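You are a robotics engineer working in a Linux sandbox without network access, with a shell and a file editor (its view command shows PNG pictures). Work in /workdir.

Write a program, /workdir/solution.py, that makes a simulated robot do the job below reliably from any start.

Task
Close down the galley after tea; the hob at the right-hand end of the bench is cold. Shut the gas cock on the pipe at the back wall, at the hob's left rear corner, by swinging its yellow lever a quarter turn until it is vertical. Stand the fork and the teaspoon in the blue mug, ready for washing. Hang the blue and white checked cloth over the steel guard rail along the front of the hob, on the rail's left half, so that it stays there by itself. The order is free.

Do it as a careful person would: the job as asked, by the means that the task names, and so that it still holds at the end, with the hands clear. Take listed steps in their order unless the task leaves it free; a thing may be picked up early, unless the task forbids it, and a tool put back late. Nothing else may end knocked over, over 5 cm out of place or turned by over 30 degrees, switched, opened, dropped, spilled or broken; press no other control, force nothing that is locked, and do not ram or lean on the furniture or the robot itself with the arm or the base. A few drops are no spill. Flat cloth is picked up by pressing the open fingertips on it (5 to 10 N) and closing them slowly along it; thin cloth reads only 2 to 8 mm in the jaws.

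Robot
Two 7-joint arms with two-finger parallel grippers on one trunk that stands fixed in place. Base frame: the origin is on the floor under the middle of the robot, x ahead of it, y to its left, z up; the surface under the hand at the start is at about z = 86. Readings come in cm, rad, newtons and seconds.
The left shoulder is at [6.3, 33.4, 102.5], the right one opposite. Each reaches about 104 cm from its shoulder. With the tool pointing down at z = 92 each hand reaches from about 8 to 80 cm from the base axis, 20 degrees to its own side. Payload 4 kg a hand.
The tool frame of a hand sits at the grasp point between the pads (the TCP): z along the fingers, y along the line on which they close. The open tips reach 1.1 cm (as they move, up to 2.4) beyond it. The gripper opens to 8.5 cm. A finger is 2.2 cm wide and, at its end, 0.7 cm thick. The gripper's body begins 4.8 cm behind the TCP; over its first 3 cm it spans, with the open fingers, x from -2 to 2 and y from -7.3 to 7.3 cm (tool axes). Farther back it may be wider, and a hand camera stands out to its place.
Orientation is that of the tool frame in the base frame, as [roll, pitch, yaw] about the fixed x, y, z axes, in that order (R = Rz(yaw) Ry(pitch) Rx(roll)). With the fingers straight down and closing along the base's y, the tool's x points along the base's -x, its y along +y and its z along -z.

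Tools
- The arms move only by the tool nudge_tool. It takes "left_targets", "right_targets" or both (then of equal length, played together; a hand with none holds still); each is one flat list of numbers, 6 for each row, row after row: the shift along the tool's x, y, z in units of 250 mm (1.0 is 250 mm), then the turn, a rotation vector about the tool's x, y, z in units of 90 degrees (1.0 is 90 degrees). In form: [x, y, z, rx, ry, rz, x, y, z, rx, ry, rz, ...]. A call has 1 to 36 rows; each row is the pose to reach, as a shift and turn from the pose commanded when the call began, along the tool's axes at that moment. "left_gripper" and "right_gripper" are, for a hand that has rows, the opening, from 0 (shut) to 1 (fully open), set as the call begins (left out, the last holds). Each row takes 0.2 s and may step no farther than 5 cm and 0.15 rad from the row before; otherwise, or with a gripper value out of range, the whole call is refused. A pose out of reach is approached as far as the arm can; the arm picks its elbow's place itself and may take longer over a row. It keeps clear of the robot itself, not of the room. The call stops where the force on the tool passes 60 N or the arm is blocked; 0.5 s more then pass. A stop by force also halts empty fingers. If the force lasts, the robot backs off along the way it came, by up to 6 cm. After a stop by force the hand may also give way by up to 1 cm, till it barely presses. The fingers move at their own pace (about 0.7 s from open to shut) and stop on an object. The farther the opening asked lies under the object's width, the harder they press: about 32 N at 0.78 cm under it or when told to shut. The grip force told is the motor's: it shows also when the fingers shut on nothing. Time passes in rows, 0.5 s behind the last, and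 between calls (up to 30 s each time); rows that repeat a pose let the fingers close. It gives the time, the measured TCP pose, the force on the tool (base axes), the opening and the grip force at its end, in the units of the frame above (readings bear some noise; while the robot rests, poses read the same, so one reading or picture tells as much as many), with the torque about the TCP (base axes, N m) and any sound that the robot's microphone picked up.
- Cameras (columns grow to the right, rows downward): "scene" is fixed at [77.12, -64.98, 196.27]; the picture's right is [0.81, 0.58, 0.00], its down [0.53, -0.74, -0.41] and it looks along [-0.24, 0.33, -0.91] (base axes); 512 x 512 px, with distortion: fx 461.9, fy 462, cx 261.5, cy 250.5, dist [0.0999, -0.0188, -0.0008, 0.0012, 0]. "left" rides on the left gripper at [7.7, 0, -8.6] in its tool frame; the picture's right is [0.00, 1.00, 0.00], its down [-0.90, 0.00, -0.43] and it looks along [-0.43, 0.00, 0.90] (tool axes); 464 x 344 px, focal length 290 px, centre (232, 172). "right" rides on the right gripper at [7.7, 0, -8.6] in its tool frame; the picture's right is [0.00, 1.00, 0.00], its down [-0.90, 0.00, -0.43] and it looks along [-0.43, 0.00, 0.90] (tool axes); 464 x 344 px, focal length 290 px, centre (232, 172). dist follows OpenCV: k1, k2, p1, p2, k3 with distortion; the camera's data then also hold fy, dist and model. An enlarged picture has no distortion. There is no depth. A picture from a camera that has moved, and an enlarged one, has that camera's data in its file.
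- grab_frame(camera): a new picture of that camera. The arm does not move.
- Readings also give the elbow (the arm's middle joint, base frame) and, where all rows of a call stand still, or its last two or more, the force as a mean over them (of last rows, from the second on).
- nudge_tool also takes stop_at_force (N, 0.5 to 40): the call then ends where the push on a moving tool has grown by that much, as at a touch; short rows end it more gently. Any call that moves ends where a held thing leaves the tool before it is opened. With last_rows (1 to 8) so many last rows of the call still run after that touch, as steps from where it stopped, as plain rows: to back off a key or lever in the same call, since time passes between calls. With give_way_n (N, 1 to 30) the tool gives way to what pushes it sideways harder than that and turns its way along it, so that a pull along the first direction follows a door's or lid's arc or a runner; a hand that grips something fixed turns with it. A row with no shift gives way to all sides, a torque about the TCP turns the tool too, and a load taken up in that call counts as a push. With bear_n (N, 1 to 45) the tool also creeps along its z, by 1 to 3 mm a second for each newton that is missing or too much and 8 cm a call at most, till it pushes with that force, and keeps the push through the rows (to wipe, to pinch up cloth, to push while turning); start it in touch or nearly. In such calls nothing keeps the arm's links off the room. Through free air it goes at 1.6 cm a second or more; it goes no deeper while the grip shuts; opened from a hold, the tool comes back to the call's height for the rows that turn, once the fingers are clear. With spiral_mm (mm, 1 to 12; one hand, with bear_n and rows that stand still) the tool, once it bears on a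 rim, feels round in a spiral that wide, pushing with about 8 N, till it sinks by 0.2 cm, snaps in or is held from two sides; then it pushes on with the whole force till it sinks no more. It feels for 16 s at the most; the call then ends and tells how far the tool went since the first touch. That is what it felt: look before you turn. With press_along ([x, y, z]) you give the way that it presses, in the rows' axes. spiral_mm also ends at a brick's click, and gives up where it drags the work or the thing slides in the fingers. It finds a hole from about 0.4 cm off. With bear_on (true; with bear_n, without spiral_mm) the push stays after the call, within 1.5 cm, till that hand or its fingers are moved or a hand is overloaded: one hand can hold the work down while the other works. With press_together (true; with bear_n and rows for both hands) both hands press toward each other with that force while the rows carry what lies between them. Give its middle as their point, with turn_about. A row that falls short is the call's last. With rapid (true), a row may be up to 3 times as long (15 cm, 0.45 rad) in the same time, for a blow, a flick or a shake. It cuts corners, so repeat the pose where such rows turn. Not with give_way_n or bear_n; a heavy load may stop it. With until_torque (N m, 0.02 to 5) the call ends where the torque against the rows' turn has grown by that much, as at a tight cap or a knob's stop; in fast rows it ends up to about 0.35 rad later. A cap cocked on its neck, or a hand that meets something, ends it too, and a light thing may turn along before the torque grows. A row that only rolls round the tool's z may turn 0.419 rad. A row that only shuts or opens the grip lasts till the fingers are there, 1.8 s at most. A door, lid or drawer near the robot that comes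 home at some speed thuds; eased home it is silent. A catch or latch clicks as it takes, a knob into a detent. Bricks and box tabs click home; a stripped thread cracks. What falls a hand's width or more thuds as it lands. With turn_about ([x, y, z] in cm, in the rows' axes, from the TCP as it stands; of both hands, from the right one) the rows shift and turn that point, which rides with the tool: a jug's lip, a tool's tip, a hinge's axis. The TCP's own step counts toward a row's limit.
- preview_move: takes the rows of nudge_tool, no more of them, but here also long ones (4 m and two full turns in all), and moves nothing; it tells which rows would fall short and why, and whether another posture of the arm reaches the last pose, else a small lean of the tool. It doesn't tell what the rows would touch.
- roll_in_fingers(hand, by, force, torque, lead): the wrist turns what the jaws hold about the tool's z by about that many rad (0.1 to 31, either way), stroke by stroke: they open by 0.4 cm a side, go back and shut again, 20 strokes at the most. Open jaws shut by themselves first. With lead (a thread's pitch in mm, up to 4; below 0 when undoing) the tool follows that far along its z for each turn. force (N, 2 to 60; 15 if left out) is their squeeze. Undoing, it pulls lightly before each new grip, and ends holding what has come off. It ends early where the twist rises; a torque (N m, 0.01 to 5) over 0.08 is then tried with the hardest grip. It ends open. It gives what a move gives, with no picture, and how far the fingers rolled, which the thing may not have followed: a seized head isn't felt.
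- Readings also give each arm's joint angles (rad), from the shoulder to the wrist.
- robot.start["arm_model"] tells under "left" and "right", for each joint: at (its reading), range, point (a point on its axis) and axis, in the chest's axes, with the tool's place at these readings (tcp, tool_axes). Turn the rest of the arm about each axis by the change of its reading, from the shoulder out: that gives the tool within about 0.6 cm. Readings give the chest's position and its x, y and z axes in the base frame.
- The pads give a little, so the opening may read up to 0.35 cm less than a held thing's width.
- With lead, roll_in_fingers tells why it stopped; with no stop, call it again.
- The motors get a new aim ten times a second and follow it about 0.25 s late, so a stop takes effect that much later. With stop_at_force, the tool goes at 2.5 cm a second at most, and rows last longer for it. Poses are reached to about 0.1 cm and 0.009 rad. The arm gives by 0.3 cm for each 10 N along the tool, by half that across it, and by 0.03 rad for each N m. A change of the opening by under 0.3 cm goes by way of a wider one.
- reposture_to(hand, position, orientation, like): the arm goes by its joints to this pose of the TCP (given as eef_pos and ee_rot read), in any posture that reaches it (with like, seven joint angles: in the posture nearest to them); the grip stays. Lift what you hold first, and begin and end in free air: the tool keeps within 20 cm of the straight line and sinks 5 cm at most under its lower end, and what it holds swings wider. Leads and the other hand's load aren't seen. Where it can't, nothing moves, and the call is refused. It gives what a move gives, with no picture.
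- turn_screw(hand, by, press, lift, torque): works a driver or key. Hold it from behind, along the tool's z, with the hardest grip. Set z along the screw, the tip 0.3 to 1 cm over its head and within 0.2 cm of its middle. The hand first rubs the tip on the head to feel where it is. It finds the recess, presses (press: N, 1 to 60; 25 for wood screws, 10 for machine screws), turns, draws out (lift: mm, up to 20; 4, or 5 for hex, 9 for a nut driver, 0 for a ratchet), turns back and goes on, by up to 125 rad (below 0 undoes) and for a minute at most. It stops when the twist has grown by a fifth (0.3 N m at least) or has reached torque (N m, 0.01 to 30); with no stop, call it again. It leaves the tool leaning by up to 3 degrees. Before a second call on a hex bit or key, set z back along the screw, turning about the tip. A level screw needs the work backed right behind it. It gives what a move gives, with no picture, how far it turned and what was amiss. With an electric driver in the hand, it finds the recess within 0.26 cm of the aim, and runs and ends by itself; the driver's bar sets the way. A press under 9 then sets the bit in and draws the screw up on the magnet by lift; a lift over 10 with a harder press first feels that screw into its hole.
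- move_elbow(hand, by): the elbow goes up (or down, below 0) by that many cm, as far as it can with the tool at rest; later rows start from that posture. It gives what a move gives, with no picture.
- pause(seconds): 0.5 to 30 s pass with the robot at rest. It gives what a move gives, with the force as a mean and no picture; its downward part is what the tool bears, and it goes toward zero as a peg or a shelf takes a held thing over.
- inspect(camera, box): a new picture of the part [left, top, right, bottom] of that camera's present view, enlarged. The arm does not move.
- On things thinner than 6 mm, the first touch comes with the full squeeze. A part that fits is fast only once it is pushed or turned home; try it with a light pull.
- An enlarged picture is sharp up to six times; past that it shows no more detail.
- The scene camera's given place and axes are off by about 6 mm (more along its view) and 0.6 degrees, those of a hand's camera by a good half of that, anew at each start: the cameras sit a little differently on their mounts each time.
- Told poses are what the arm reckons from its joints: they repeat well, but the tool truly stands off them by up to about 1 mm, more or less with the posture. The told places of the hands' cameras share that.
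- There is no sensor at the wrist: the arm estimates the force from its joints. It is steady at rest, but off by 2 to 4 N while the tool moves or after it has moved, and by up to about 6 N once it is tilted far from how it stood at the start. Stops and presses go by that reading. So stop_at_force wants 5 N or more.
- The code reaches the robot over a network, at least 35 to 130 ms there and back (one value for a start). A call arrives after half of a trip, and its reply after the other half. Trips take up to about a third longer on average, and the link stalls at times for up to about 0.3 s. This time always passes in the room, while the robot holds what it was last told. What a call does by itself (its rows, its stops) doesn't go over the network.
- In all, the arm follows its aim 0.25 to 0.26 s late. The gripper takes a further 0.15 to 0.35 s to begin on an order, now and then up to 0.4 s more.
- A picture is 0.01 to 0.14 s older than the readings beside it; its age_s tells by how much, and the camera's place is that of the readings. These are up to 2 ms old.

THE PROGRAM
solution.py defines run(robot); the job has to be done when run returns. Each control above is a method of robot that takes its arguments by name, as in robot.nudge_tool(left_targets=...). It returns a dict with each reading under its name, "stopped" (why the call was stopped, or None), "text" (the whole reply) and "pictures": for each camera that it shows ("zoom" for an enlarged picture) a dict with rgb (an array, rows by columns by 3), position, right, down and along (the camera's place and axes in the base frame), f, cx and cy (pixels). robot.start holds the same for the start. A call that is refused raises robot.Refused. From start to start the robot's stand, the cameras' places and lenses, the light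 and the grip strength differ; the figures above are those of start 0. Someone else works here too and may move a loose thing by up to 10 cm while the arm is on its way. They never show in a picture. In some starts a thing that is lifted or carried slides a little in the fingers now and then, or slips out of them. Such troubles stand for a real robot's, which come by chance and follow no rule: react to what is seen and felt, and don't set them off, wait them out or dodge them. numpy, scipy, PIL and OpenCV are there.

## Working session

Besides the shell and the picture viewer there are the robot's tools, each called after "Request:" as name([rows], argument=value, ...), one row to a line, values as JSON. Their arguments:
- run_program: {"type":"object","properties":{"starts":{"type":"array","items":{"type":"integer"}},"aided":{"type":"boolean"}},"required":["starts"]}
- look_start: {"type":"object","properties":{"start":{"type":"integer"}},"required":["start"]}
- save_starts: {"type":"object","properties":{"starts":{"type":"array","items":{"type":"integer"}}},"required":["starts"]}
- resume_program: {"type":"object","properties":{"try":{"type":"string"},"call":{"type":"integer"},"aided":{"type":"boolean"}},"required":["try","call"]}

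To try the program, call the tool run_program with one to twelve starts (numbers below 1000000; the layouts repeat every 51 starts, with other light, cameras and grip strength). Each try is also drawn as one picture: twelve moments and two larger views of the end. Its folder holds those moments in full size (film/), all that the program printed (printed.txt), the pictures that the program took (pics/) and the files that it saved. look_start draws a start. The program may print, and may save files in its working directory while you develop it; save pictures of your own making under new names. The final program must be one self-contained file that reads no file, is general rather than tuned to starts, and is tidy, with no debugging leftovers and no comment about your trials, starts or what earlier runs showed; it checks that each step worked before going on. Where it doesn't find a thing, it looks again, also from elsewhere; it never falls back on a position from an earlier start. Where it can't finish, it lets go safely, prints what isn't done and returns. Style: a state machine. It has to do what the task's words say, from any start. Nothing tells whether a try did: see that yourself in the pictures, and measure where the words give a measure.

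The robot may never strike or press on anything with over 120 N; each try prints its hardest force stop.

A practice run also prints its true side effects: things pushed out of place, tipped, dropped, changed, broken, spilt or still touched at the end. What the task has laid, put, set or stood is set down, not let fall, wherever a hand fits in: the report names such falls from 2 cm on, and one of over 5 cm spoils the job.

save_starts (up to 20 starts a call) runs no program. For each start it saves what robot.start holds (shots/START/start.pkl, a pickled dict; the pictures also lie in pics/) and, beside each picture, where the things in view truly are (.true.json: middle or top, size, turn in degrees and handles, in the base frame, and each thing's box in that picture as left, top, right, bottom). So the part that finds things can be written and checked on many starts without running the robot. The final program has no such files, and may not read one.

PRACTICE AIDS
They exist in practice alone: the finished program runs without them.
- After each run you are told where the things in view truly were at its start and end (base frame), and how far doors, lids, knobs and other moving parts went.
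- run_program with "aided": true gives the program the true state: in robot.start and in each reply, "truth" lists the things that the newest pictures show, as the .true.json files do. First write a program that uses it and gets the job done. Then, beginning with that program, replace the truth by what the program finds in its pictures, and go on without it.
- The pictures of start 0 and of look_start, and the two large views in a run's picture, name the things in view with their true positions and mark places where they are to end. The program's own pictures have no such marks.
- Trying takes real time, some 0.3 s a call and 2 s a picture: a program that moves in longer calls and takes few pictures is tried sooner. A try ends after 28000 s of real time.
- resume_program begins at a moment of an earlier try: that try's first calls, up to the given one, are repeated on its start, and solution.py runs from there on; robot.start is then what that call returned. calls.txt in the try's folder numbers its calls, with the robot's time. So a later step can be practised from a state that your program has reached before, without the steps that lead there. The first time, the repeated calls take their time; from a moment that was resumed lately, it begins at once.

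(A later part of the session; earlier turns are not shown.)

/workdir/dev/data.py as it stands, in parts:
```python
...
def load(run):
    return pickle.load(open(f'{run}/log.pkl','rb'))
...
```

Request:
run_program(starts=[300,301,302,303,304,305,306,307,308,309,310,311], aided=false)

```text
start 300: the program ran to its end; ended at 306 s after 158 calls; force stops 0; side effects: none; picture: runs/040_start300/film.png
truly, at the start (base frame, cm): gas cock middle [94.4, -39.8, 105.0], turned to 90.0 degrees (shut 0.0, open 90.0); fork middle [63.0, -15.0, 87.1], turned -90.0 degrees; mug blue top [84.0, -19.0, 86.4], turned -90.0 degrees; teaspoon middle [31.0, -40.0, 86.7], turned -90.0 degrees; dish cloth middle [40.0, -12.9, 86.2], its own corners [[28.4, -0.9, 86.3], [28.2, -24.6, 86.1], [51.9, -24.3, 86.1], [51.9, -2.0, 86.1]], 97% lying open; cereal bowl middle [62.0, 8.5, 89.4], turned -90.0 degrees; kitchen scale tare button middle [54.4, 26.5, 87.9], slid to -0.0 (shut 0.0, open 0.2)
truly, at the end (base frame, cm): gas cock middle [94.4, -37.0, 107.7], turned to -0.0 degrees (shut 0.0, open 90.0); fork middle [86.6, -16.0, 93.8], turned -139.0 degrees; teaspoon middle [86.2, -18.5, 91.7], turned -135.0 degrees; dish cloth middle [37.8, -44.0, 90.7], its own corners [[33.6, -36.9, 86.4], [33.3, -46.8, 86.6], [37.1, -46.8, 93.1], [41.0, -43.8, 87.5]], 24% lying open; cereal bowl middle [62.0, 8.5, 89.4], turned -90.0 degrees; kitchen scale tare button middle [54.4, 26.5, 87.9], slid to -0.0 (shut 0.0, open 0.2); funnel middle [81.5, 12.0, 92.2], turned -90.0 degrees; kitchen scale middle [63.0, 32.0, 86.9], turned -90.0 degrees; milk pan middle [52.5, -68.2, 95.7], turned 180.0 degrees; spray bottle trigger middle [91.7, 4.4, 108.5], turned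 to -0.0 degrees (shut 0.0, open 20.0); flask cup middle [94.0, 12.0, 109.2], turned -90.0 degrees; lid middle [94.0, 21.5, 107.0], turned -90.0 degrees; vacuum flask middle [94.0, 12.0, 98.6], turned -90.0 degrees; spray bottle middle [93.0, 1.0, 99.5], turned -70.0 degrees; measuring jug middle [43.0, 43.5, 93.2], turned -90.0 degrees
truly, parts that move: gas cock turns from 0 (shut) to 90 (open) degrees: 90 at the start, -0 to 90 on the way, -0 at the end; kitchen scale tare button slides from 0 (shut) to 2 (open) mm: -0 at the start, -0 to -0 on the way, -0 at the end; hob front left knob turns from 0 (shut) to 160 (open) degrees: 0 at the start, 0 to 0 on the way, 0 at the end; galley light switch turns from 0 (shut) to 40 (open) degrees: 0 at the start, 0 to 0 on the way, 0 at the end; water pump switch turns from 0 (shut) to 40 (open) degrees: 40 at the start, 40 to 40 on the way, 40 at the end; spray bottle trigger turns from 0 (shut) to 20 (open) degrees: -0 at the start, -0 to -0 on the way, -0 at the end; dial turns from 0 (shut) to 355 (open) degrees: 0 at the start, 0 to 0 on the way, 0 at the end
Trouble while standing the teaspoon in the mug: the thing slipped out of the fingers
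Done: shutting the gas cock
Done: standing the fork in the mug
Done: standing the teaspoon in the mug
Done: hanging the cloth over the rail

start 301: the program ran to its end; ended at 279 s after 141 calls; force stops 0; side effects: none; picture: runs/040_start301/film.png
truly, at the start (base frame, cm): gas cock middle [94.4, -39.8, 105.0], turned to 90.0 degrees (shut 0.0, open 90.0); fork middle [63.0, -15.0, 87.1], turned -90.0 degrees; mug blue top [84.0, -19.0, 86.4], turned -90.0 degrees; teaspoon middle [31.0, -40.0, 86.7], turned -90.0 degrees; dish cloth middle [40.0, -12.9, 86.2], its own corners [[28.4, -0.9, 86.3], [28.2, -24.6, 86.1], [51.9, -24.3, 86.1], [51.9, -2.0, 86.1]], 97% lying open; cereal bowl middle [62.0, 8.5, 89.4], turned -90.0 degrees; kitchen scale tare button middle [54.4, 26.5, 87.9], slid to -0.0 (shut 0.0, open 0.2)
truly, at the end (base frame, cm): gas cock middle [94.4, -37.0, 107.7], turned to -0.0 degrees (shut 0.0, open 90.0); fork middle [87.5, -17.1, 93.7], turned -150.0 degrees; mug blue top [84.7, -18.7, 86.4], turned -90.0 degrees; teaspoon middle [85.9, -18.5, 92.0], turned -147.0 degrees; dish cloth middle [37.6, -42.6, 90.7], its own corners [[34.8, -40.3, 86.1], [32.4, -45.8, 86.3], [35.1, -44.5, 88.1], [38.2, -37.5, 88.3]], 23% lying open; cereal bowl middle [62.0, 8.5, 89.4], turned -90.0 degrees; funnel middle [81.5, 12.0, 92.2], turned -90.0 degrees; kitchen scale middle [63.0, 32.0, 86.9], turned -90.0 degrees; milk pan middle [52.5, -68.2, 95.7], turned 180.0 degrees; spray bottle trigger middle [91.7, 4.4, 108.5], turned to -0.0 degrees (shut 0.0, open 20.0); flask cup middle [94.0, 12.0, 109.2], turned -90.0 degrees; lid middle [94.0, 21.5, 107.0], turned -90.0 degrees; vacuum flask middle [94.0, 12.0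, 98.6], turned -90.0 degrees; spray bottle middle [93.0, 1.0, 99.5], turned -70.0 degrees; measuring jug middle [43.0, 43.5, 93.2], turned -90.0 degrees
truly, parts that move: gas cock turns from 0 (shut) to 90 (open) degrees: 90 at the start, -0 to 90 on the way, -0 at the end; kitchen scale tare button slides from 0 (shut) to 2 (open) mm: -0 at the start, -0 to -0 on the way, -0 at the end; hob front left knob turns from 0 (shut) to 160 (open) degrees: 0 at the start, 0 to 0 on the way, 0 at the end; hob back left knob turns from 0 (shut) to 160 (open) degrees: 0 at the start, 0 to 0 on the way, 0 at the end; hob back right knob turns from 0 (shut) to 160 (open) degrees: 0 at the start, 0 to 0 on the way, 0 at the end; galley light switch turns from 0 (shut) to 40 (open) degrees: 0 at the start, 0 to 0 on the way, 0 at the end; water pump switch turns from 0 (shut) to 40 (open) degrees: 40 at the start, 40 to 40 on the way, 40 at the end; spray bottle trigger turns from 0 (shut) to 20 (open) degrees: -0 at the start, -0 to -0 on the way, -0 at the end
Done: shutting the gas cock
Done: standing the fork in the mug
Done: standing the teaspoon in the mug
Done: hanging the cloth over the rail

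start 302: the program ran to its end; ended at 309 s after 153 calls; force stops 0; side effects: none; picture: runs/040_start302/film.png
truly, at the start (base frame, cm): gas cock middle [94.4, -39.8, 105.0], turned to 90.0 degrees (shut 0.0, open 90.0); fork middle [63.0, -15.0, 87.1], turned -90.0 degrees; mug blue top [84.0, -19.0, 86.4], turned -90.0 degrees; teaspoon middle [31.0, -40.0, 86.7], turned -90.0 degrees; dish cloth middle [40.0, -12.9, 86.2], its own corners [[28.4, -0.9, 86.3], [28.2, -24.6, 86.1], [51.9, -24.3, 86.1], [51.9, -2.0, 86.1]], 97% lying open; cereal bowl middle [62.0, 8.5, 89.4], turned -90.0 degrees; kitchen scale tare button middle [54.4, 26.5, 87.9], slid to -0.0 (shut 0.0, open 0.2)
truly, at the end (base frame, cm): gas cock middle [94.4, -37.0, 107.7], turned to -0.0 degrees (shut 0.0, open 90.0); fork middle [86.8, -17.1, 93.7], turned -148.0 degrees; mug blue top [84.1, -19.0, 86.4], turned -90.0 degrees; dish cloth middle [37.7, -43.3, 90.9], its own corners [[34.7, -39.7, 86.1], [32.1, -46.7, 86.2], [40.9, -50.8, 88.2], [41.5, -47.7, 87.9]], 28% lying open; cereal bowl middle [62.0, 8.5, 89.4], turned -90.0 degrees; kitchen scale tare button middle [54.4, 26.5, 87.9], slid to -0.0 (shut 0.0, open 0.2); funnel middle [81.5, 12.0, 92.2], turned -90.0 degrees; spray bottle trigger middle [91.7, 4.4, 108.5], turned to -0.0 degrees (shut 0.0, open 20.0); kitchen scale middle [63.0, 32.0, 86.9], turned -90.0 degrees; milk pan middle [52.5, -68.2, 95.7], turned 180.0 degrees; flask cup middle [94.0, 12.0, 109.2], turned -90.0 degrees; lid middle [94.0, 21.5, 107.0], turned -90.0 degrees; vacuum flask middle [94.0, 12.0, 98.6], turned -90.0 degrees; spray bottle middle [93.0, 1.0, 99.5], turned -70.0 degrees; measuring jug middle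 [43.0, 43.5, 93.2], turned -90.0 degrees
truly, parts that move: gas cock turns from 0 (shut) to 90 (open) degrees: 90 at the start, 0 to 90 on the way, -0 at the end; kitchen scale tare button slides from 0 (shut) to 2 (open) mm: -0 at the start, -0 to -0 on the way, -0 at the end; hob front left knob turns from 0 (shut) to 160 (open) degrees: 0 at the start, 0 to 0 on the way, 0 at the end; hob back right knob turns from 0 (shut) to 160 (open) degrees: 0 at the start, 0 to 0 on the way, 0 at the end; galley light switch turns from 0 (shut) to 40 (open) degrees: 0 at the start, 0 to 0 on the way, 0 at the end; water pump switch turns from 0 (shut) to 40 (open) degrees: 40 at the start, 40 to 40 on the way, 40 at the end; spray bottle trigger turns from 0 (shut) to 20 (open) degrees: -0 at the start, -0 to -0 on the way, -0 at the end; dial turns from 0 (shut) to 355 (open) degrees: 0 at the start, 0 to 0 on the way, 0 at the end
Done: shutting the gas cock
Done: standing the fork in the mug
Done: standing the teaspoon in the mug
Done: hanging the cloth over the rail

start 303: the program ran to its end; ended at 361 s after 197 calls; force stops 0; side effects: none; picture: runs/040_start303/film.png
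truly, at the start (base frame, cm): gas cock middle [94.4, -39.7, 105.0], turned to 90.0 degrees (shut 0.0, open 90.0); fork middle [63.0, -15.0, 87.1], turned -90.0 degrees; mug blue top [84.0, -19.0, 86.4], turned -90.0 degrees; teaspoon middle [31.0, -40.0, 86.7], turned -90.0 degrees; dish cloth middle [40.0, -12.9, 86.2], its own corners [[28.4, -0.9, 86.3], [28.2, -24.6, 86.1], [51.9, -24.3, 86.1], [51.9, -2.0, 86.1]], 97% lying open; cereal bowl middle [62.0, 8.5, 89.4], turned -90.0 degrees; kitchen scale tare button middle [54.4, 26.5, 87.9], slid to -0.0 (shut 0.0, open 0.2)
truly, at the end (base frame, cm): gas cock middle [94.4, -37.0, 107.7], turned to -0.0 degrees (shut 0.0, open 90.0); fork middle [87.3, -17.3, 93.7], turned -147.0 degrees; mug blue top [84.4, -18.8, 86.4], turned -92.0 degrees; teaspoon middle [85.8, -18.8, 92.1], turned -141.0 degrees; dish cloth middle [37.6, -42.7, 91.0], its own corners [[34.7, -41.9, 86.1], [31.6, -45.2, 86.2], [37.6, -46.2, 92.9], [38.1, -38.2, 89.9]], 23% lying open; cereal bowl middle [62.0, 8.5, 89.4], turned -90.0 degrees; funnel middle [81.5, 12.0, 92.2], turned -90.0 degrees; kitchen scale middle [63.0, 32.0, 86.9], turned -90.0 degrees; milk pan middle [52.5, -68.2, 95.7], turned -180.0 degrees; spray bottle trigger middle [91.7, 4.4, 108.5], turned to -0.0 degrees (shut 0.0, open 20.0); flask cup middle [94.0, 12.0, 109.2], turned -90.0 degrees; lid middle [94.0, 21.5, 107.0], turned -90.0 degrees; vacuum flask middle [94.0, 12.0, 98.6], turned -90.0 degrees; spray bottle middle [93.0, 1.0, 99.5], turned -70.0 degrees; measuring jug middle [43.0, 43.5, 93.2], turned -90.0 degrees
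truly, parts that move: gas cock turns from 0 (shut) to 90 (open) degrees: 90 at the start, -0 to 90 on the way, -0 at the end; kitchen scale tare button slides from 0 (shut) to 2 (open) mm: -0 at the start, -0 to -0 on the way, -0 at the end; hob front left knob turns from 0 (shut) to 160 (open) degrees: 0 at the start, 0 to 0 on the way, 0 at the end; galley light switch turns from 0 (shut) to 40 (open) degrees: 0 at the start, 0 to 0 on the way, 0 at the end; water pump switch turns from 0 (shut) to 40 (open) degrees: 40 at the start, 40 to 40 on the way, 40 at the end; spray bottle trigger turns from 0 (shut) to 20 (open) degrees: -0 at the start, -0 to -0 on the way, -0 at the end; dial turns from 0 (shut) to 355 (open) degrees: 0 at the start, 0 to 0 on the way, 0 at the end
Trouble while standing the teaspoon in the mug: the thing slipped out of the fingers
Trouble while standing the teaspoon in the mug: the thing slipped out of the fingers
Trouble while standing the teaspoon in the mug: the thing slipped out of the fingers
Done: shutting the gas cock
Done: standing the fork in the mug
Done: standing the teaspoon in the mug
Done: hanging the cloth over the rail

start 304: the program ran to its end; ended at 309 s after 159 calls; force stops 0; side effects: none; picture: runs/040_start304/film.png
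truly, at the start (base frame, cm): gas cock middle [94.4, -39.8, 105.0], turned to 90.0 degrees (shut 0.0, open 90.0); fork middle [63.0, -15.0, 87.1], turned -90.0 degrees; mug blue top [84.0, -19.0, 86.4], turned -90.0 degrees; teaspoon middle [31.0, -40.0, 86.7], turned -90.0 degrees; dish cloth middle [40.0, -12.9, 86.2], its own corners [[28.4, -0.9, 86.3], [28.2, -24.6, 86.1], [51.9, -24.3, 86.1], [51.9, -2.0, 86.1]], 97% lying open; cereal bowl middle [62.0, 8.5, 89.4], turned -90.0 degrees; kitchen scale tare button middle [54.4, 26.5, 87.9], slid to -0.0 (shut 0.0, open 0.2)
truly, at the end (base frame, cm): gas cock middle [94.4, -37.0, 107.7], turned to -0.0 degrees (shut 0.0, open 90.0); fork middle [86.8, -17.2, 93.7], turned -143.0 degrees; mug blue top [84.1, -19.0, 86.4], turned -90.0 degrees; teaspoon middle [85.5, -18.9, 91.7], turned -153.0 degrees; dish cloth middle [37.7, -42.7, 91.0], its own corners [[34.6, -42.8, 86.1], [32.0, -45.5, 86.2], [36.0, -46.4, 90.2], [37.9, -40.6, 87.3]], 23% lying open; cereal bowl middle [62.0, 8.5, 89.4], turned -90.0 degrees; funnel middle [81.5, 12.0, 92.2], turned -90.0 degrees; milk pan middle [52.5, -68.2, 95.7], turned 180.0 degrees; kitchen scale middle [63.0, 32.0, 86.9], turned -90.0 degrees; flask cup middle [94.0, 12.0, 109.2], turned -90.0 degrees; lid middle [94.0, 21.5, 107.0], turned -90.0 degrees; spray bottle middle [93.0, 1.0, 99.5], turned -70.0 degrees; vacuum flask middle [94.0, 12.0, 98.6], turned -90.0 degrees; measuring jug middle [43.0, 43.5, 93.2], turned -90.0 degrees
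truly, parts that move: gas cock turns from 0 (shut) to 90 (open) degrees: 90 at the start, -0 to 90 on the way, -0 at the end; kitchen scale tare button slides from 0 (shut) to 2 (open) mm: -0 at the start, -0 to -0 on the way, -0 at the end; hob front left knob turns from 0 (shut) to 160 (open) degrees: 0 at the start, 0 to 0 on the way, 0 at the end; hob back left knob turns from 0 (shut) to 160 (open) degrees: 0 at the start, 0 to 0 on the way, 0 at the end; hob back right knob turns from 0 (shut) to 160 (open) degrees: 0 at the start, 0 to 0 on the way, 0 at the end; galley light switch turns from 0 (shut) to 40 (open) degrees: 0 at the start, 0 to 0 on the way, 0 at the end; water pump switch turns from 0 (shut) to 40 (open) degrees: 40 at the start, 40 to 40 on the way, 40 at the end; dial turns from 0 (shut) to 355 (open) degrees: 0 at the start, 0 to 0 on the way, 0 at the end
Trouble while standing the fork in the mug: the thing slipped out of the fingers
Done: shutting the gas cock
Done: standing the fork in the mug
Done: standing the teaspoon in the mug
Done: hanging the cloth over the rail

start 305: the program ran to its end; ended at 269 s after 141 calls; force stops 0; side effects: none; picture: runs/040_start305/film.png
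truly, at the start (base frame, cm): gas cock middle [94.4, -39.7, 105.0], turned to 90.0 degrees (shut 0.0, open 90.0); fork middle [63.0, -15.0, 87.1], turned -90.0 degrees; mug blue top [84.0, -19.0, 86.4], turned -90.0 degrees; teaspoon middle [31.0, -40.0, 86.7], turned -90.0 degrees; dish cloth middle [40.0, -12.9, 86.2], its own corners [[28.4, -0.9, 86.3], [28.2, -24.6, 86.1], [51.9, -24.3, 86.1], [51.9, -2.0, 86.1]], 97% lying open; cereal bowl middle [62.0, 8.5, 89.4], turned -90.0 degrees; kitchen scale tare button middle [54.4, 26.5, 87.9], slid to -0.0 (shut 0.0, open 0.2)
truly, at the end (base frame, cm): gas cock middle [94.4, -37.0, 107.7], turned to -0.0 degrees (shut 0.0, open 90.0); fork middle [87.0, -17.0, 93.6], turned -149.0 degrees; mug blue top [84.3, -18.8, 86.4], turned -92.0 degrees; teaspoon middle [85.2, -18.2, 91.9], turned -146.0 degrees; dish cloth middle [37.6, -43.4, 91.1], its own corners [[34.4, -41.5, 86.1], [33.1, -45.2, 86.4], [38.4, -50.1, 88.6], [40.3, -47.7, 87.6]], 25% lying open; cereal bowl middle [62.0, 8.5, 89.4], turned -90.0 degrees; kitchen scale tare button middle [54.4, 26.5, 87.9], slid to -0.0 (shut 0.0, open 0.2); funnel middle [81.5, 12.0, 92.2], turned -90.0 degrees; spray bottle trigger middle [91.7, 4.4, 108.5], turned to -0.0 degrees (shut 0.0, open 20.0); milk pan middle [52.5, -68.2, 95.7], turned -180.0 degrees; kitchen scale middle [63.0, 32.0, 86.9], turned -90.0 degrees; flask cup middle [94.0, 12.0, 109.2], turned -90.0 degrees; lid middle [94.0, 21.5, 107.0], turned -90.0 degrees; vacuum flask middle [94.0, 12.0, 98.6], turned -90.0 degrees; spray bottle middle [93.0, 1.0, 99.5], turned -70.0 degrees; measuring jug middle [43.0, 43.5, 93.2], turned -90.0 degrees
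truly, parts that move: gas cock turns from 0 (shut) to 90 (open) degrees: 90 at the start, -0 to 90 on the way, -0 at the end; kitchen scale tare button slides from 0 (shut) to 2 (open) mm: -0 at the start, -0 to -0 on the way, -0 at the end; hob front left knob turns from 0 (shut) to 160 (open) degrees: 0 at the start, 0 to 0 on the way, 0 at the end; hob back right knob turns from 0 (shut) to 160 (open) degrees: 0 at the start, 0 to 0 on the way, 0 at the end; galley light switch turns from 0 (shut) to 40 (open) degrees: 0 at the start, 0 to 0 on the way, 0 at the end; water pump switch turns from 0 (shut) to 40 (open) degrees: 40 at the start, 40 to 40 on the way, 40 at the end; spray bottle trigger turns from 0 (shut) to 20 (open) degrees: -0 at the start, -0 to -0 on the way, -0 at the end; dial turns from 0 (shut) to 355 (open) degrees: 0 at the start, 0 to 0 on the way, 0 at the end
Done: shutting the gas cock
Done: standing the fork in the mug
Done: standing the teaspoon in the mug
Done: hanging the cloth over the rail

start 306: the program ran to its end; ended at 296 s after 162 calls; force stops 0; side effects: none; picture: runs/040_start306/film.png
truly, at the start (base frame, cm): gas cock middle [94.4, -44.7, 105.0], turned to 90.0 degrees (shut 0.0, open 90.0); fork middle [63.0, -20.0, 87.1], turned -90.0 degrees; mug blue top [84.0, -24.0, 86.4], turned -90.0 degrees; teaspoon middle [31.0, -45.0, 86.7], turned -90.0 degrees; dish cloth middle [40.0, -17.9, 86.2], its own corners [[28.4, -5.9, 86.3], [28.2, -29.6, 86.1], [51.9, -29.3, 86.1], [51.9, -7.0, 86.1]], 97% lying open; cereal bowl middle [62.0, 3.5, 89.4], turned -90.0 degrees; kitchen scale tare button middle [54.4, 21.5, 87.9], slid to -0.0 (shut 0.0, open 0.2); kitchen scale middle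 [63.0, 27.0, 86.9], turned -90.0 degrees; measuring jug middle [43.0, 38.5, 93.2], turned -90.0 degrees
truly, at the end (base frame, cm): gas cock middle [94.4, -42.0, 107.7], turned to -0.0 degrees (shut 0.0, open 90.0); fork middle [86.6, -22.0, 93.6], turned -142.0 degrees; mug blue top [84.0, -24.0, 86.4], turned -90.0 degrees; teaspoon middle [84.9, -23.3, 92.0], turned -146.0 degrees; dish cloth middle [38.2, -47.1, 90.8], its own corners [[33.8, -46.2, 86.1], [31.6, -50.5, 86.3], [37.0, -45.9, 87.1], [39.0, -42.5, 88.4]], 21% lying open; cereal bowl middle [62.0, 3.5, 89.4], turned -90.0 degrees; funnel middle [81.5, 7.0, 92.2], turned -90.0 degrees; kitchen scale middle [63.0, 27.0, 86.9], turned -90.0 degrees; milk pan middle [52.5, -73.2, 95.7], turned -180.0 degrees; spray bottle trigger middle [91.7, -0.6, 108.5], turned to -0.0 degrees (shut 0.0, open 20.0); flask cup middle [94.0, 7.0, 109.2], turned -90.0 degrees; lid middle [94.0, 16.5, 107.0], turned -90.0 degrees; vacuum flask middle [94.0, 7.0, 98.6], turned -90.0 degrees; spray bottle middle [93.0, -4.0, 99.5], turned -70.0 degrees; measuring jug middle [43.0, 38.5, 93.2], turned -90.0 degrees
truly, parts that move: gas cock turns from 0 (shut) to 90 (open) degrees: 90 at the start, -0 to 90 on the way, -0 at the end; kitchen scale tare button slides from 0 (shut) to 2 (open) mm: -0 at the start, -0 to -0 on the way, -0 at the end; hob front left knob turns from 0 (shut) to 160 (open) degrees: 0 at the start, 0 to 0 on the way, 0 at the end; galley light switch turns from 0 (shut) to 40 (open) degrees: 0 at the start, 0 to 0 on the way, 0 at the end; water pump switch turns from 0 (shut) to 40 (open) degrees: 40 at the start, 40 to 40 on the way, 40 at the end; spray bottle trigger turns from 0 (shut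) to 20 (open) degrees: -0 at the start, -0 to -0 on the way, -0 at the end; dial turns from 0 (shut) to 355 (open) degrees: 0 at the start, 0 to 0 on the way, 0 at the end
Trouble while standing the teaspoon in the mug: the thing slipped out of the fingers
Done: shutting the gas cock
Done: standing the fork in the mug
Done: standing the teaspoon in the mug
Done: hanging the cloth over the rail

start 307: the program ran to its end; ended at 263 s after 141 calls; force stops 0; side effects: none; picture: runs/040_start307/film.png
truly, at the start (base frame, cm): gas cock middle [94.4, -34.7, 105.0], turned to 90.0 degrees (shut 0.0, open 90.0); fork middle [63.0, -10.0, 87.1], turned -90.0 degrees; mug blue top [84.0, -14.0, 86.4], turned -90.0 degrees; teaspoon middle [31.0, -35.0, 86.7], turned -90.0 degrees; dish cloth middle [40.0, -7.9, 86.2], its own corners [[28.4, 4.1, 86.3], [28.2, -19.6, 86.1], [51.9, -19.3, 86.1], [51.9, 3.0, 86.1]], 97% lying open; cereal bowl middle [62.0, 13.5, 89.4], turned -90.0 degrees
truly, at the end (base frame, cm): gas cock middle [94.4, -32.0, 107.7], turned to -0.0 degrees (shut 0.0, open 90.0); fork middle [87.2, -11.9, 93.6], turned -147.0 degrees; mug blue top [84.5, -13.8, 86.4], turned -94.0 degrees; teaspoon middle [86.5, -13.8, 92.0], turned -131.0 degrees; dish cloth middle [37.9, -37.4, 91.0], its own corners [[35.1, -36.4, 86.1], [31.3, -41.5, 86.1], [37.2, -41.8, 91.6], [39.6, -33.0, 89.0]], 25% lying open; cereal bowl middle [62.0, 13.5, 89.4], turned -90.0 degrees; funnel middle [81.5, 17.0, 92.2], turned -90.0 degrees; kitchen scale middle [63.0, 37.0, 86.9], turned -90.0 degrees; spray bottle trigger middle [91.7, 9.4, 108.5], turned to -0.0 degrees (shut 0.0, open 20.0); milk pan middle [52.5, -63.2, 95.7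], turned -180.0 degrees; flask cup middle [94.0, 17.0, 109.2], turned -90.0 degrees; lid middle [94.0, 26.5, 107.0], turned -90.0 degrees; vacuum flask middle [94.0, 17.0, 98.6], turned -90.0 degrees; spray bottle middle [93.0, 6.0, 99.5], turned -70.0 degrees; measuring jug middle [43.0, 48.5, 93.2], turned -90.0 degrees
truly, parts that move: gas cock turns from 0 (shut) to 90 (open) degrees: 90 at the start, -0 to 90 on the way, -0 at the end; kitchen scale tare button slides from 0 (shut) to 2 (open) mm: -0 at the start, -0 to -0 on the way, -0 at the end; hob front left knob turns from 0 (shut) to 160 (open) degrees: 0 at the start, 0 to 0 on the way, 0 at the end; galley light switch turns from 0 (shut) to 40 (open) degrees: 0 at the start, 0 to 0 on the way, 0 at the end; water pump switch turns from 0 (shut) to 40 (open) degrees: 40 at the start, 40 to 40 on the way, 40 at the end; spray bottle trigger turns from 0 (shut) to 20 (open) degrees: -0 at the start, -0 to -0 on the way, -0 at the end; dial turns from 0 (shut) to 355 (open) degrees: 0 at the start, 0 to 0 on the way, 0 at the end
Done: shutting the gas cock
Done: standing the fork in the mug
Done: standing the teaspoon in the mug
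Done: hanging the cloth over the rail

start 308: the program ran to its end; ended at 276 s after 141 calls; force stops 0; side effects: none; picture: runs/040_start308/film.png
truly, at the start (base frame, cm): gas cock middle [94.4, -39.8, 105.0], turned to 90.0 degrees (shut 0.0, open 90.0); fork middle [63.0, -15.0, 87.1], turned -90.0 degrees; mug blue top [84.0, -19.0, 86.4], turned -90.0 degrees; teaspoon middle [31.0, -40.0, 86.7], turned -90.0 degrees; dish cloth middle [40.0, -12.9, 86.2], its own corners [[28.4, -0.9, 86.3], [28.2, -24.6, 86.1], [51.9, -24.3, 86.1], [51.9, -2.0, 86.1]], 97% lying open; cereal bowl middle [62.0, 8.5, 89.4], turned -90.0 degrees; kitchen scale tare button middle [54.4, 26.5, 87.9], slid to -0.0 (shut 0.0, open 0.2)
truly, at the end (base frame, cm): gas cock middle [94.4, -37.0, 107.7], turned to -0.0 degrees (shut 0.0, open 90.0); fork middle [86.8, -17.0, 93.7], turned -149.0 degrees; mug blue top [84.1, -19.0, 86.4], turned -90.0 degrees; teaspoon middle [85.1, -18.6, 91.9], turned -147.0 degrees; dish cloth middle [37.6, -42.6, 90.8], its own corners [[34.7, -41.6, 86.1], [30.9, -45.1, 86.3], [36.5, -45.0, 86.5], [38.6, -40.8, 86.6]], 22% lying open; cereal bowl middle [62.0, 8.5, 89.4], turned -90.0 degrees; kitchen scale tare button middle [54.4, 26.5, 87.9], slid to -0.0 (shut 0.0, open 0.2); funnel middle [81.5, 12.0, 92.2], turned -90.0 degrees; kitchen scale middle [63.0, 32.0, 86.9], turned -90.0 degrees; spray bottle trigger middle [91.7, 4.4, 108.5], turned to -0.0 degrees (shut 0.0, open 20.0); milk pan middle [52.5, -68.2, 95.7], turned 180.0 degrees; flask cup middle [94.0, 12.0, 109.2], turned -90.0 degrees; vacuum flask middle [94.0, 12.0, 98.6], turned -90.0 degrees; spray bottle middle [93.0, 1.0, 99.5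], turned -70.0 degrees; measuring jug middle [43.0, 43.5, 93.2], turned -90.0 degrees
truly, parts that move: gas cock turns from 0 (shut) to 90 (open) degrees: 90 at the start, -0 to 90 on the way, -0 at the end; kitchen scale tare button slides from 0 (shut) to 2 (open) mm: -0 at the start, -0 to -0 on the way, -0 at the end; hob front left knob turns from 0 (shut) to 160 (open) degrees: 0 at the start, 0 to 0 on the way, 0 at the end; hob back left knob turns from 0 (shut) to 160 (open) degrees: 0 at the start, 0 to 0 on the way, 0 at the end; galley light switch turns from 0 (shut) to 40 (open) degrees: 0 at the start, 0 to 0 on the way, 0 at the end; water pump switch turns from 0 (shut) to 40 (open) degrees: 40 at the start, 40 to 40 on the way, 40 at the end; spray bottle trigger turns from 0 (shut) to 20 (open) degrees: -0 at the start, -0 to -0 on the way, -0 at the end; dial turns from 0 (shut) to 355 (open) degrees: 0 at the start, 0 to 0 on the way, 0 at the end
Done: shutting the gas cock
Done: standing the fork in the mug
Done: standing the teaspoon in the mug
Done: hanging the cloth over the rail

start 309: the program ran to its end; ended at 266 s after 141 calls; force stops 0; side effects: none; picture: runs/040_start309/film.png
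truly, at the start (base frame, cm): gas cock middle [94.4, -44.7, 105.0], turned to 90.0 degrees (shut 0.0, open 90.0); fork middle [63.0, -20.0, 87.1], turned -90.0 degrees; mug blue top [84.0, -24.0, 86.4], turned -90.0 degrees; teaspoon middle [31.0, -45.0, 86.7], turned -90.0 degrees; dish cloth middle [40.0, -17.9, 86.2], its own corners [[28.4, -5.9, 86.3], [28.2, -29.6, 86.1], [51.9, -29.3, 86.1], [51.9, -7.0, 86.1]], 97% lying open; cereal bowl middle [62.0, 3.5, 89.4], turned -90.0 degrees; kitchen scale tare button middle [54.4, 21.5, 87.9], slid to -0.0 (shut 0.0, open 0.2); kitchen scale middle [63.0, 27.0, 86.9], turned -90.0 degrees; measuring jug middle [43.0, 38.5, 93.2], turned -90.0 degrees
truly, at the end (base frame, cm): gas cock middle [94.4, -42.0, 107.7], turned to -0.0 degrees (shut 0.0, open 90.0); fork middle [86.7, -22.1, 93.6], turned -147.0 degrees; teaspoon middle [85.6, -23.9, 91.8], turned -152.0 degrees; dish cloth middle [38.5, -47.3, 90.9], its own corners [[34.9, -46.0, 86.1], [32.9, -49.6, 86.2], [36.5, -50.8, 90.4], [40.0, -41.2, 89.7]], 23% lying open; cereal bowl middle [62.0, 3.5, 89.4], turned -90.0 degrees; funnel middle [81.5, 7.0, 92.2], turned -90.0 degrees; spray bottle trigger middle [91.7, -0.6, 108.5], turned to -0.0 degrees (shut 0.0, open 20.0); kitchen scale middle [63.0, 27.0, 86.9], turned -90.0 degrees; milk pan middle [52.5, -73.2, 95.7], turned -180.0 degrees; flask cup middle [94.0, 7.0, 109.2], turned -90.0 degrees; lid middle [94.0, 16.5, 107.0], turned -90.0 degrees; vacuum flask middle [94.0, 7.0, 98.6], turned -90.0 degrees; spray bottle middle [93.0, -4.0, 99.5], turned -70.0 degrees; measuring jug middle [43.0, 38.5, 93.2], turned -90.0 degrees
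truly, parts that move: gas cock turns from 0 (shut) to 90 (open) degrees: 90 at the start, -0 to 90 on the way, -0 at the end; kitchen scale tare button slides from 0 (shut) to 2 (open) mm: -0 at the start, -0 to -0 on the way, -0 at the end; hob front left knob turns from 0 (shut) to 160 (open) degrees: 0 at the start, 0 to 0 on the way, 0 at the end; galley light switch turns from 0 (shut) to 40 (open) degrees: 0 at the start, 0 to 0 on the way, 0 at the end; water pump switch turns from 0 (shut) to 40 (open) degrees: 40 at the start, 40 to 40 on the way, 40 at the end; spray bottle trigger turns from 0 (shut) to 20 (open) degrees: -0 at the start, -0 to -0 on the way, -0 at the end; dial turns from 0 (shut) to 355 (open) degrees: 0 at the start, 0 to 0 on the way, 0 at the end
Done: shutting the gas cock
Done: standing the fork in the mug
Done: standing the teaspoon in the mug
Done: hanging the cloth over the rail

start 310: the program ran to its end; ended at 272 s after 141 calls; force stops 0; side effects: none; picture: runs/040_start310/film.png
truly, at the start (base frame, cm): gas cock middle [94.4, -34.8, 105.0], turned to 90.0 degrees (shut 0.0, open 90.0); fork middle [63.0, -10.0, 87.1], turned -90.0 degrees; mug blue top [84.0, -14.0, 86.4], turned -90.0 degrees; teaspoon middle [31.0, -35.0, 86.7], turned -90.0 degrees; dish cloth middle [40.0, -7.9, 86.2], its own corners [[28.4, 4.1, 86.3], [28.2, -19.6, 86.1], [51.9, -19.3, 86.1], [51.9, 3.0, 86.1]], 97% lying open; cereal bowl middle [62.0, 13.5, 89.4], turned -90.0 degrees; kitchen scale tare button middle [54.4, 31.5, 87.9], slid to -0.0 (shut 0.0, open 0.2)
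truly, at the end (base frame, cm): gas cock middle [94.4, -32.0, 107.7], turned to -0.0 degrees (shut 0.0, open 90.0); fork middle [87.1, -12.2, 93.7], turned -145.0 degrees; teaspoon middle [85.8, -13.9, 91.8], turned -152.0 degrees; dish cloth middle [37.5, -37.8, 90.9], its own corners [[34.1, -36.0, 86.1], [30.9, -39.8, 86.2], [36.9, -43.9, 89.6], [37.0, -35.4, 87.8]], 26% lying open; cereal bowl middle [62.0, 13.5, 89.4], turned -90.0 degrees; funnel middle [81.5, 17.0, 92.2], turned -90.0 degrees; kitchen scale middle [63.0, 37.0, 86.9], turned -90.0 degrees; spray bottle trigger middle [91.7, 9.4, 108.5], turned to -0.0 degrees (shut 0.0, open 20.0); milk pan middle [52.5, -63.2, 95.7], turned 180.0 degrees; flask cup middle [94.0, 17.0, 109.2], turned -90.0 degrees; lid middle [94.0, 26.5, 107.0], turned -90.0 degrees; vacuum flask middle [94.0, 17.0, 98.6], turned -90.0 degrees; spray bottle middle [93.0, 6.0, 99.5], turned -70.0 degrees; measuring jug middle [43.0, 48.5, 93.2], turned -90.0 degrees
truly, parts that move: gas cock turns from 0 (shut) to 90 (open) degrees: 90 at the start, -0 to 90 on the way, -0 at the end; kitchen scale tare button slides from 0 (shut) to 2 (open) mm: -0 at the start, -0 to -0 on the way, -0 at the end; hob back left knob turns from 0 (shut) to 160 (open) degrees: 0 at the start, 0 to 0 on the way, 0 at the end; hob back right knob turns from 0 (shut) to 160 (open) degrees: 0 at the start, 0 to 0 on the way, 0 at the end; hob front left knob turns from 0 (shut) to 160 (open) degrees: 0 at the start, 0 to 0 on the way, 0 at the end; galley light switch turns from 0 (shut) to 40 (open) degrees: 0 at the start, 0 to 0 on the way, 0 at the end; water pump switch turns from 0 (shut) to 40 (open) degrees: 40 at the start, 40 to 40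 on the way, 40 at the end; spray bottle trigger turns from 0 (shut) to 20 (open) degrees: -0 at the start, -0 to -0 on the way, -0 at the end
Done: shutting the gas cock
Done: standing the fork in the mug
Done: standing the teaspoon in the mug
Done: hanging the cloth over the rail

start 311: the program ran to its end; ended at 274 s after 141 calls; force stops 0; side effects: none; picture: runs/040_start311/film.png
truly, at the start (base frame, cm): gas cock middle [94.4, -39.7, 105.0], turned to 90.0 degrees (shut 0.0, open 90.0); fork middle [63.0, -15.0, 87.1], turned -90.0 degrees; mug blue top [84.0, -19.0, 86.4], turned -90.0 degrees; teaspoon middle [31.0, -40.0, 86.7], turned -90.0 degrees; dish cloth middle [40.0, -12.9, 86.2], its own corners [[28.4, -0.9, 86.3], [28.2, -24.6, 86.1], [51.9, -24.3, 86.1], [51.9, -2.0, 86.1]], 97% lying open; cereal bowl middle [62.0, 8.5, 89.4], turned -90.0 degrees; kitchen scale tare button middle [54.4, 26.5, 87.9], slid to -0.0 (shut 0.0, open 0.2)
truly, at the end (base frame, cm): gas cock middle [94.4, -37.0, 107.7], turned to -0.0 degrees (shut 0.0, open 90.0); fork middle [86.8, -16.9, 93.6], turned -143.0 degrees; teaspoon middle [85.6, -18.6, 91.8], turned -148.0 degrees; dish cloth middle [37.7, -42.7, 90.7], its own corners [[34.4, -41.1, 86.1], [31.7, -44.9, 86.2], [40.4, -51.3, 88.0], [36.9, -38.9, 87.2]], 29% lying open; cereal bowl middle [62.0, 8.5, 89.4], turned -90.0 degrees; funnel middle [81.5, 12.0, 92.2], turned -90.0 degrees; kitchen scale middle [63.0, 32.0, 86.9], turned -90.0 degrees; spray bottle trigger middle [91.7, 4.4, 108.5], turned to -0.0 degrees (shut 0.0, open 20.0); milk pan middle [52.5, -68.2, 95.7], turned -180.0 degrees; flask cup middle [94.0, 12.0, 109.2], turned -90.0 degrees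; lid middle [94.0, 21.5, 107.0], turned -90.0 degrees; vacuum flask middle [94.0, 12.0, 98.6], turned -90.0 degrees; spray bottle middle [93.0, 1.0, 99.5], turned -70.0 degrees; measuring jug middle [43.0, 43.5, 93.2], turned -90.0 degrees
truly, parts that move: gas cock turns from 0 (shut) to 90 (open) degrees: 90 at the start, -0 to 90 on the way, -0 at the end; kitchen scale tare button slides from 0 (shut) to 2 (open) mm: -0 at the start, -0 to -0 on the way, -0 at the end; hob back right knob turns from 0 (shut) to 160 (open) degrees: 0 at the start, 0 to 0 on the way, 0 at the end; hob front left knob turns from 0 (shut) to 160 (open) degrees: 0 at the start, 0 to 0 on the way, 0 at the end; galley light switch turns from 0 (shut) to 40 (open) degrees: 0 at the start, 0 to 0 on the way, 0 at the end; water pump switch turns from 0 (shut) to 40 (open) degrees: 40 at the start, 40 to 40 on the way, 40 at the end; spray bottle trigger turns from 0 (shut) to 20 (open) degrees: -0 at the start, -0 to -0 on the way, -0 at the end; dial turns from 0 (shut) to 355 (open) degrees: 0 at the start, 0 to 0 on the way, 0 at the end
Done: shutting the gas cock
Done: standing the fork in the mug
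Done: standing the teaspoon in the mug
Done: hanging the cloth over the rail
```

View /workdir/runs/040_start302/film.png

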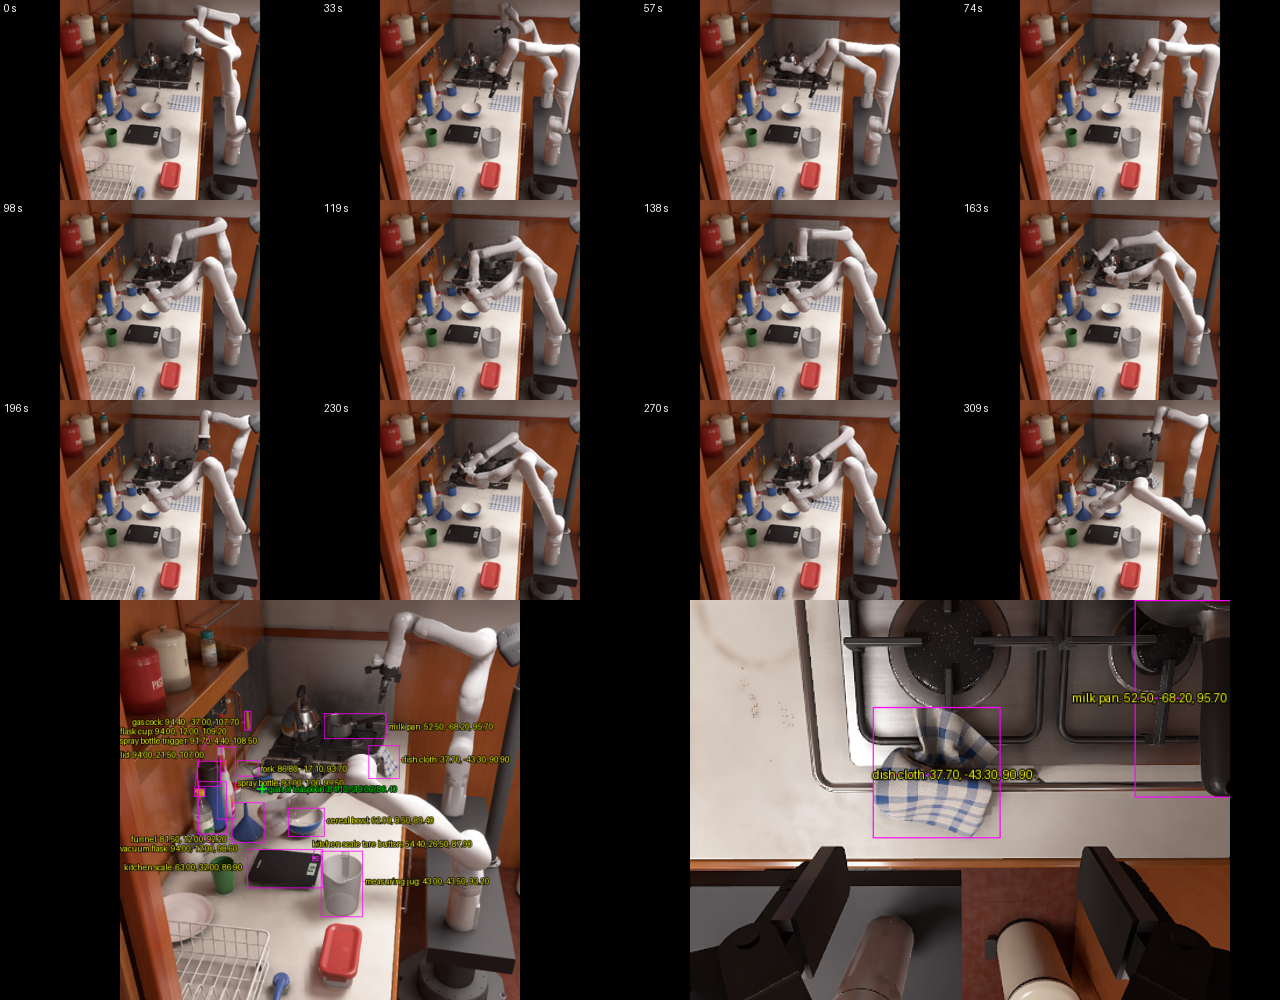

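```bash
cd /workdir; ls runs/040_start302 runs/040_start302/film; ls runs/040_start302/pics | tail -40; python3 -c "
from PIL import Image; import glob
for f in sorted(glob.glob('runs/040_start302/film/*')): 
    try: print(f, Image.open(f).size)
    except Exception as e: print(f)
print(Image.open('runs/040_start302/film.png').size)"
```

```text
runs/040_start302:
calls.txt
film
film.png
pics
printed.txt
solution.py

runs/040_start302/film:
00_0s.png
01_33s.png
02_57s.png
03_74s.png
04_98s.png
05_119s.png
06_138s.png
07_163s.png
08_196s.png
09_230s.png
10_270s.png
11_309s.png
091_left.json
091_left.png
094_left.json
094_left.png
101_left.json
101_left.png
105_right.json
105_right.png
110_right.json
110_right.png
113_right.json
113_right.png
115_right.json
115_right.png
119_right.json
119_right.png
123_right.json
123_right.png
132_left.json
132_left.png
134_left.json
134_left.png
137_left.json
137_left.png
143_left.json
143_left.png
148_right.json
148_right.png
152_right.json
152_right.png
154_right.json
154_right.png
159_right.json
159_right.png
171_left.json
171_left.png
181_right.json
181_right.png
183_right.json
183_right.png
runs/040_start302/film/00_0s.png (640, 400)
runs/040_start302/film/01_33s.png (640, 400)
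runs/040_start302/film/02_57s.png (640, 400)
runs/040_start302/film/03_74s.png (640, 400)
runs/040_start302/film/04_98s.png (640, 400)
runs/040_start302/film/05_119s.png (640, 400)
runs/040_start302/film/06_138s.png (640, 400)
runs/040_start302/film/07_163s.png (640, 400)
runs/040_start302/film/08_196s.png (640, 400)
runs/040_start302/film/09_230s.png (640, 400)
runs/040_start302/film/10_270s.png (640, 400)
runs/040_start302/film/11_309s.png (640, 400)
(1280, 1000)
```

```bash
cd /workdir; python3 - <<'E'
import glob, json, numpy as np, cv2, re
tiles=[];ctiles=[]
for s in range(300,312):
    d=f'runs/040_start{s}/pics/'
    lefts=sorted(glob.glob(d+'*_left.png'))
    # last left picture taken from the mug-watching place (camera x > 55)
    pick=None
    for f in lefts:
        j=json.load(open(f[:-4]+'.json'))
        p=j.get('position') or j.get('camera',{}).get('position')
        if p[0]>60 and p[2]>120 and j['along'][0]>0.2: pick=f
    im=cv2.imread(pick); c=im[70:290,130:330]
    c=cv2.resize(c,None,fx=1.6,fy=1.6,interpolation=cv2.INTER_CUBIC)
    cv2.putText(c,f'{s} '+pick.split('/')[-1][:3],(4,18),0,0.6,(0,255,255),2); tiles.append(c)
    f=sorted(glob.glob(d+'*_right.png'))[-1]
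    c=cv2.resize(cv2.imread(f),(320,237)); cv2.putText(c,str(s),(4,18),0,0.6,(0,255,255),2); ctiles.append(c)
g=lambda t:np.vstack([np.hstack(t[i:i+4]) for i in range(0,12,4)])
cv2.imwrite('dev/s1.png',g(tiles)); cv2.imwrite('dev/s2.png',g(ctiles))
E
```

```text
(no output)
```

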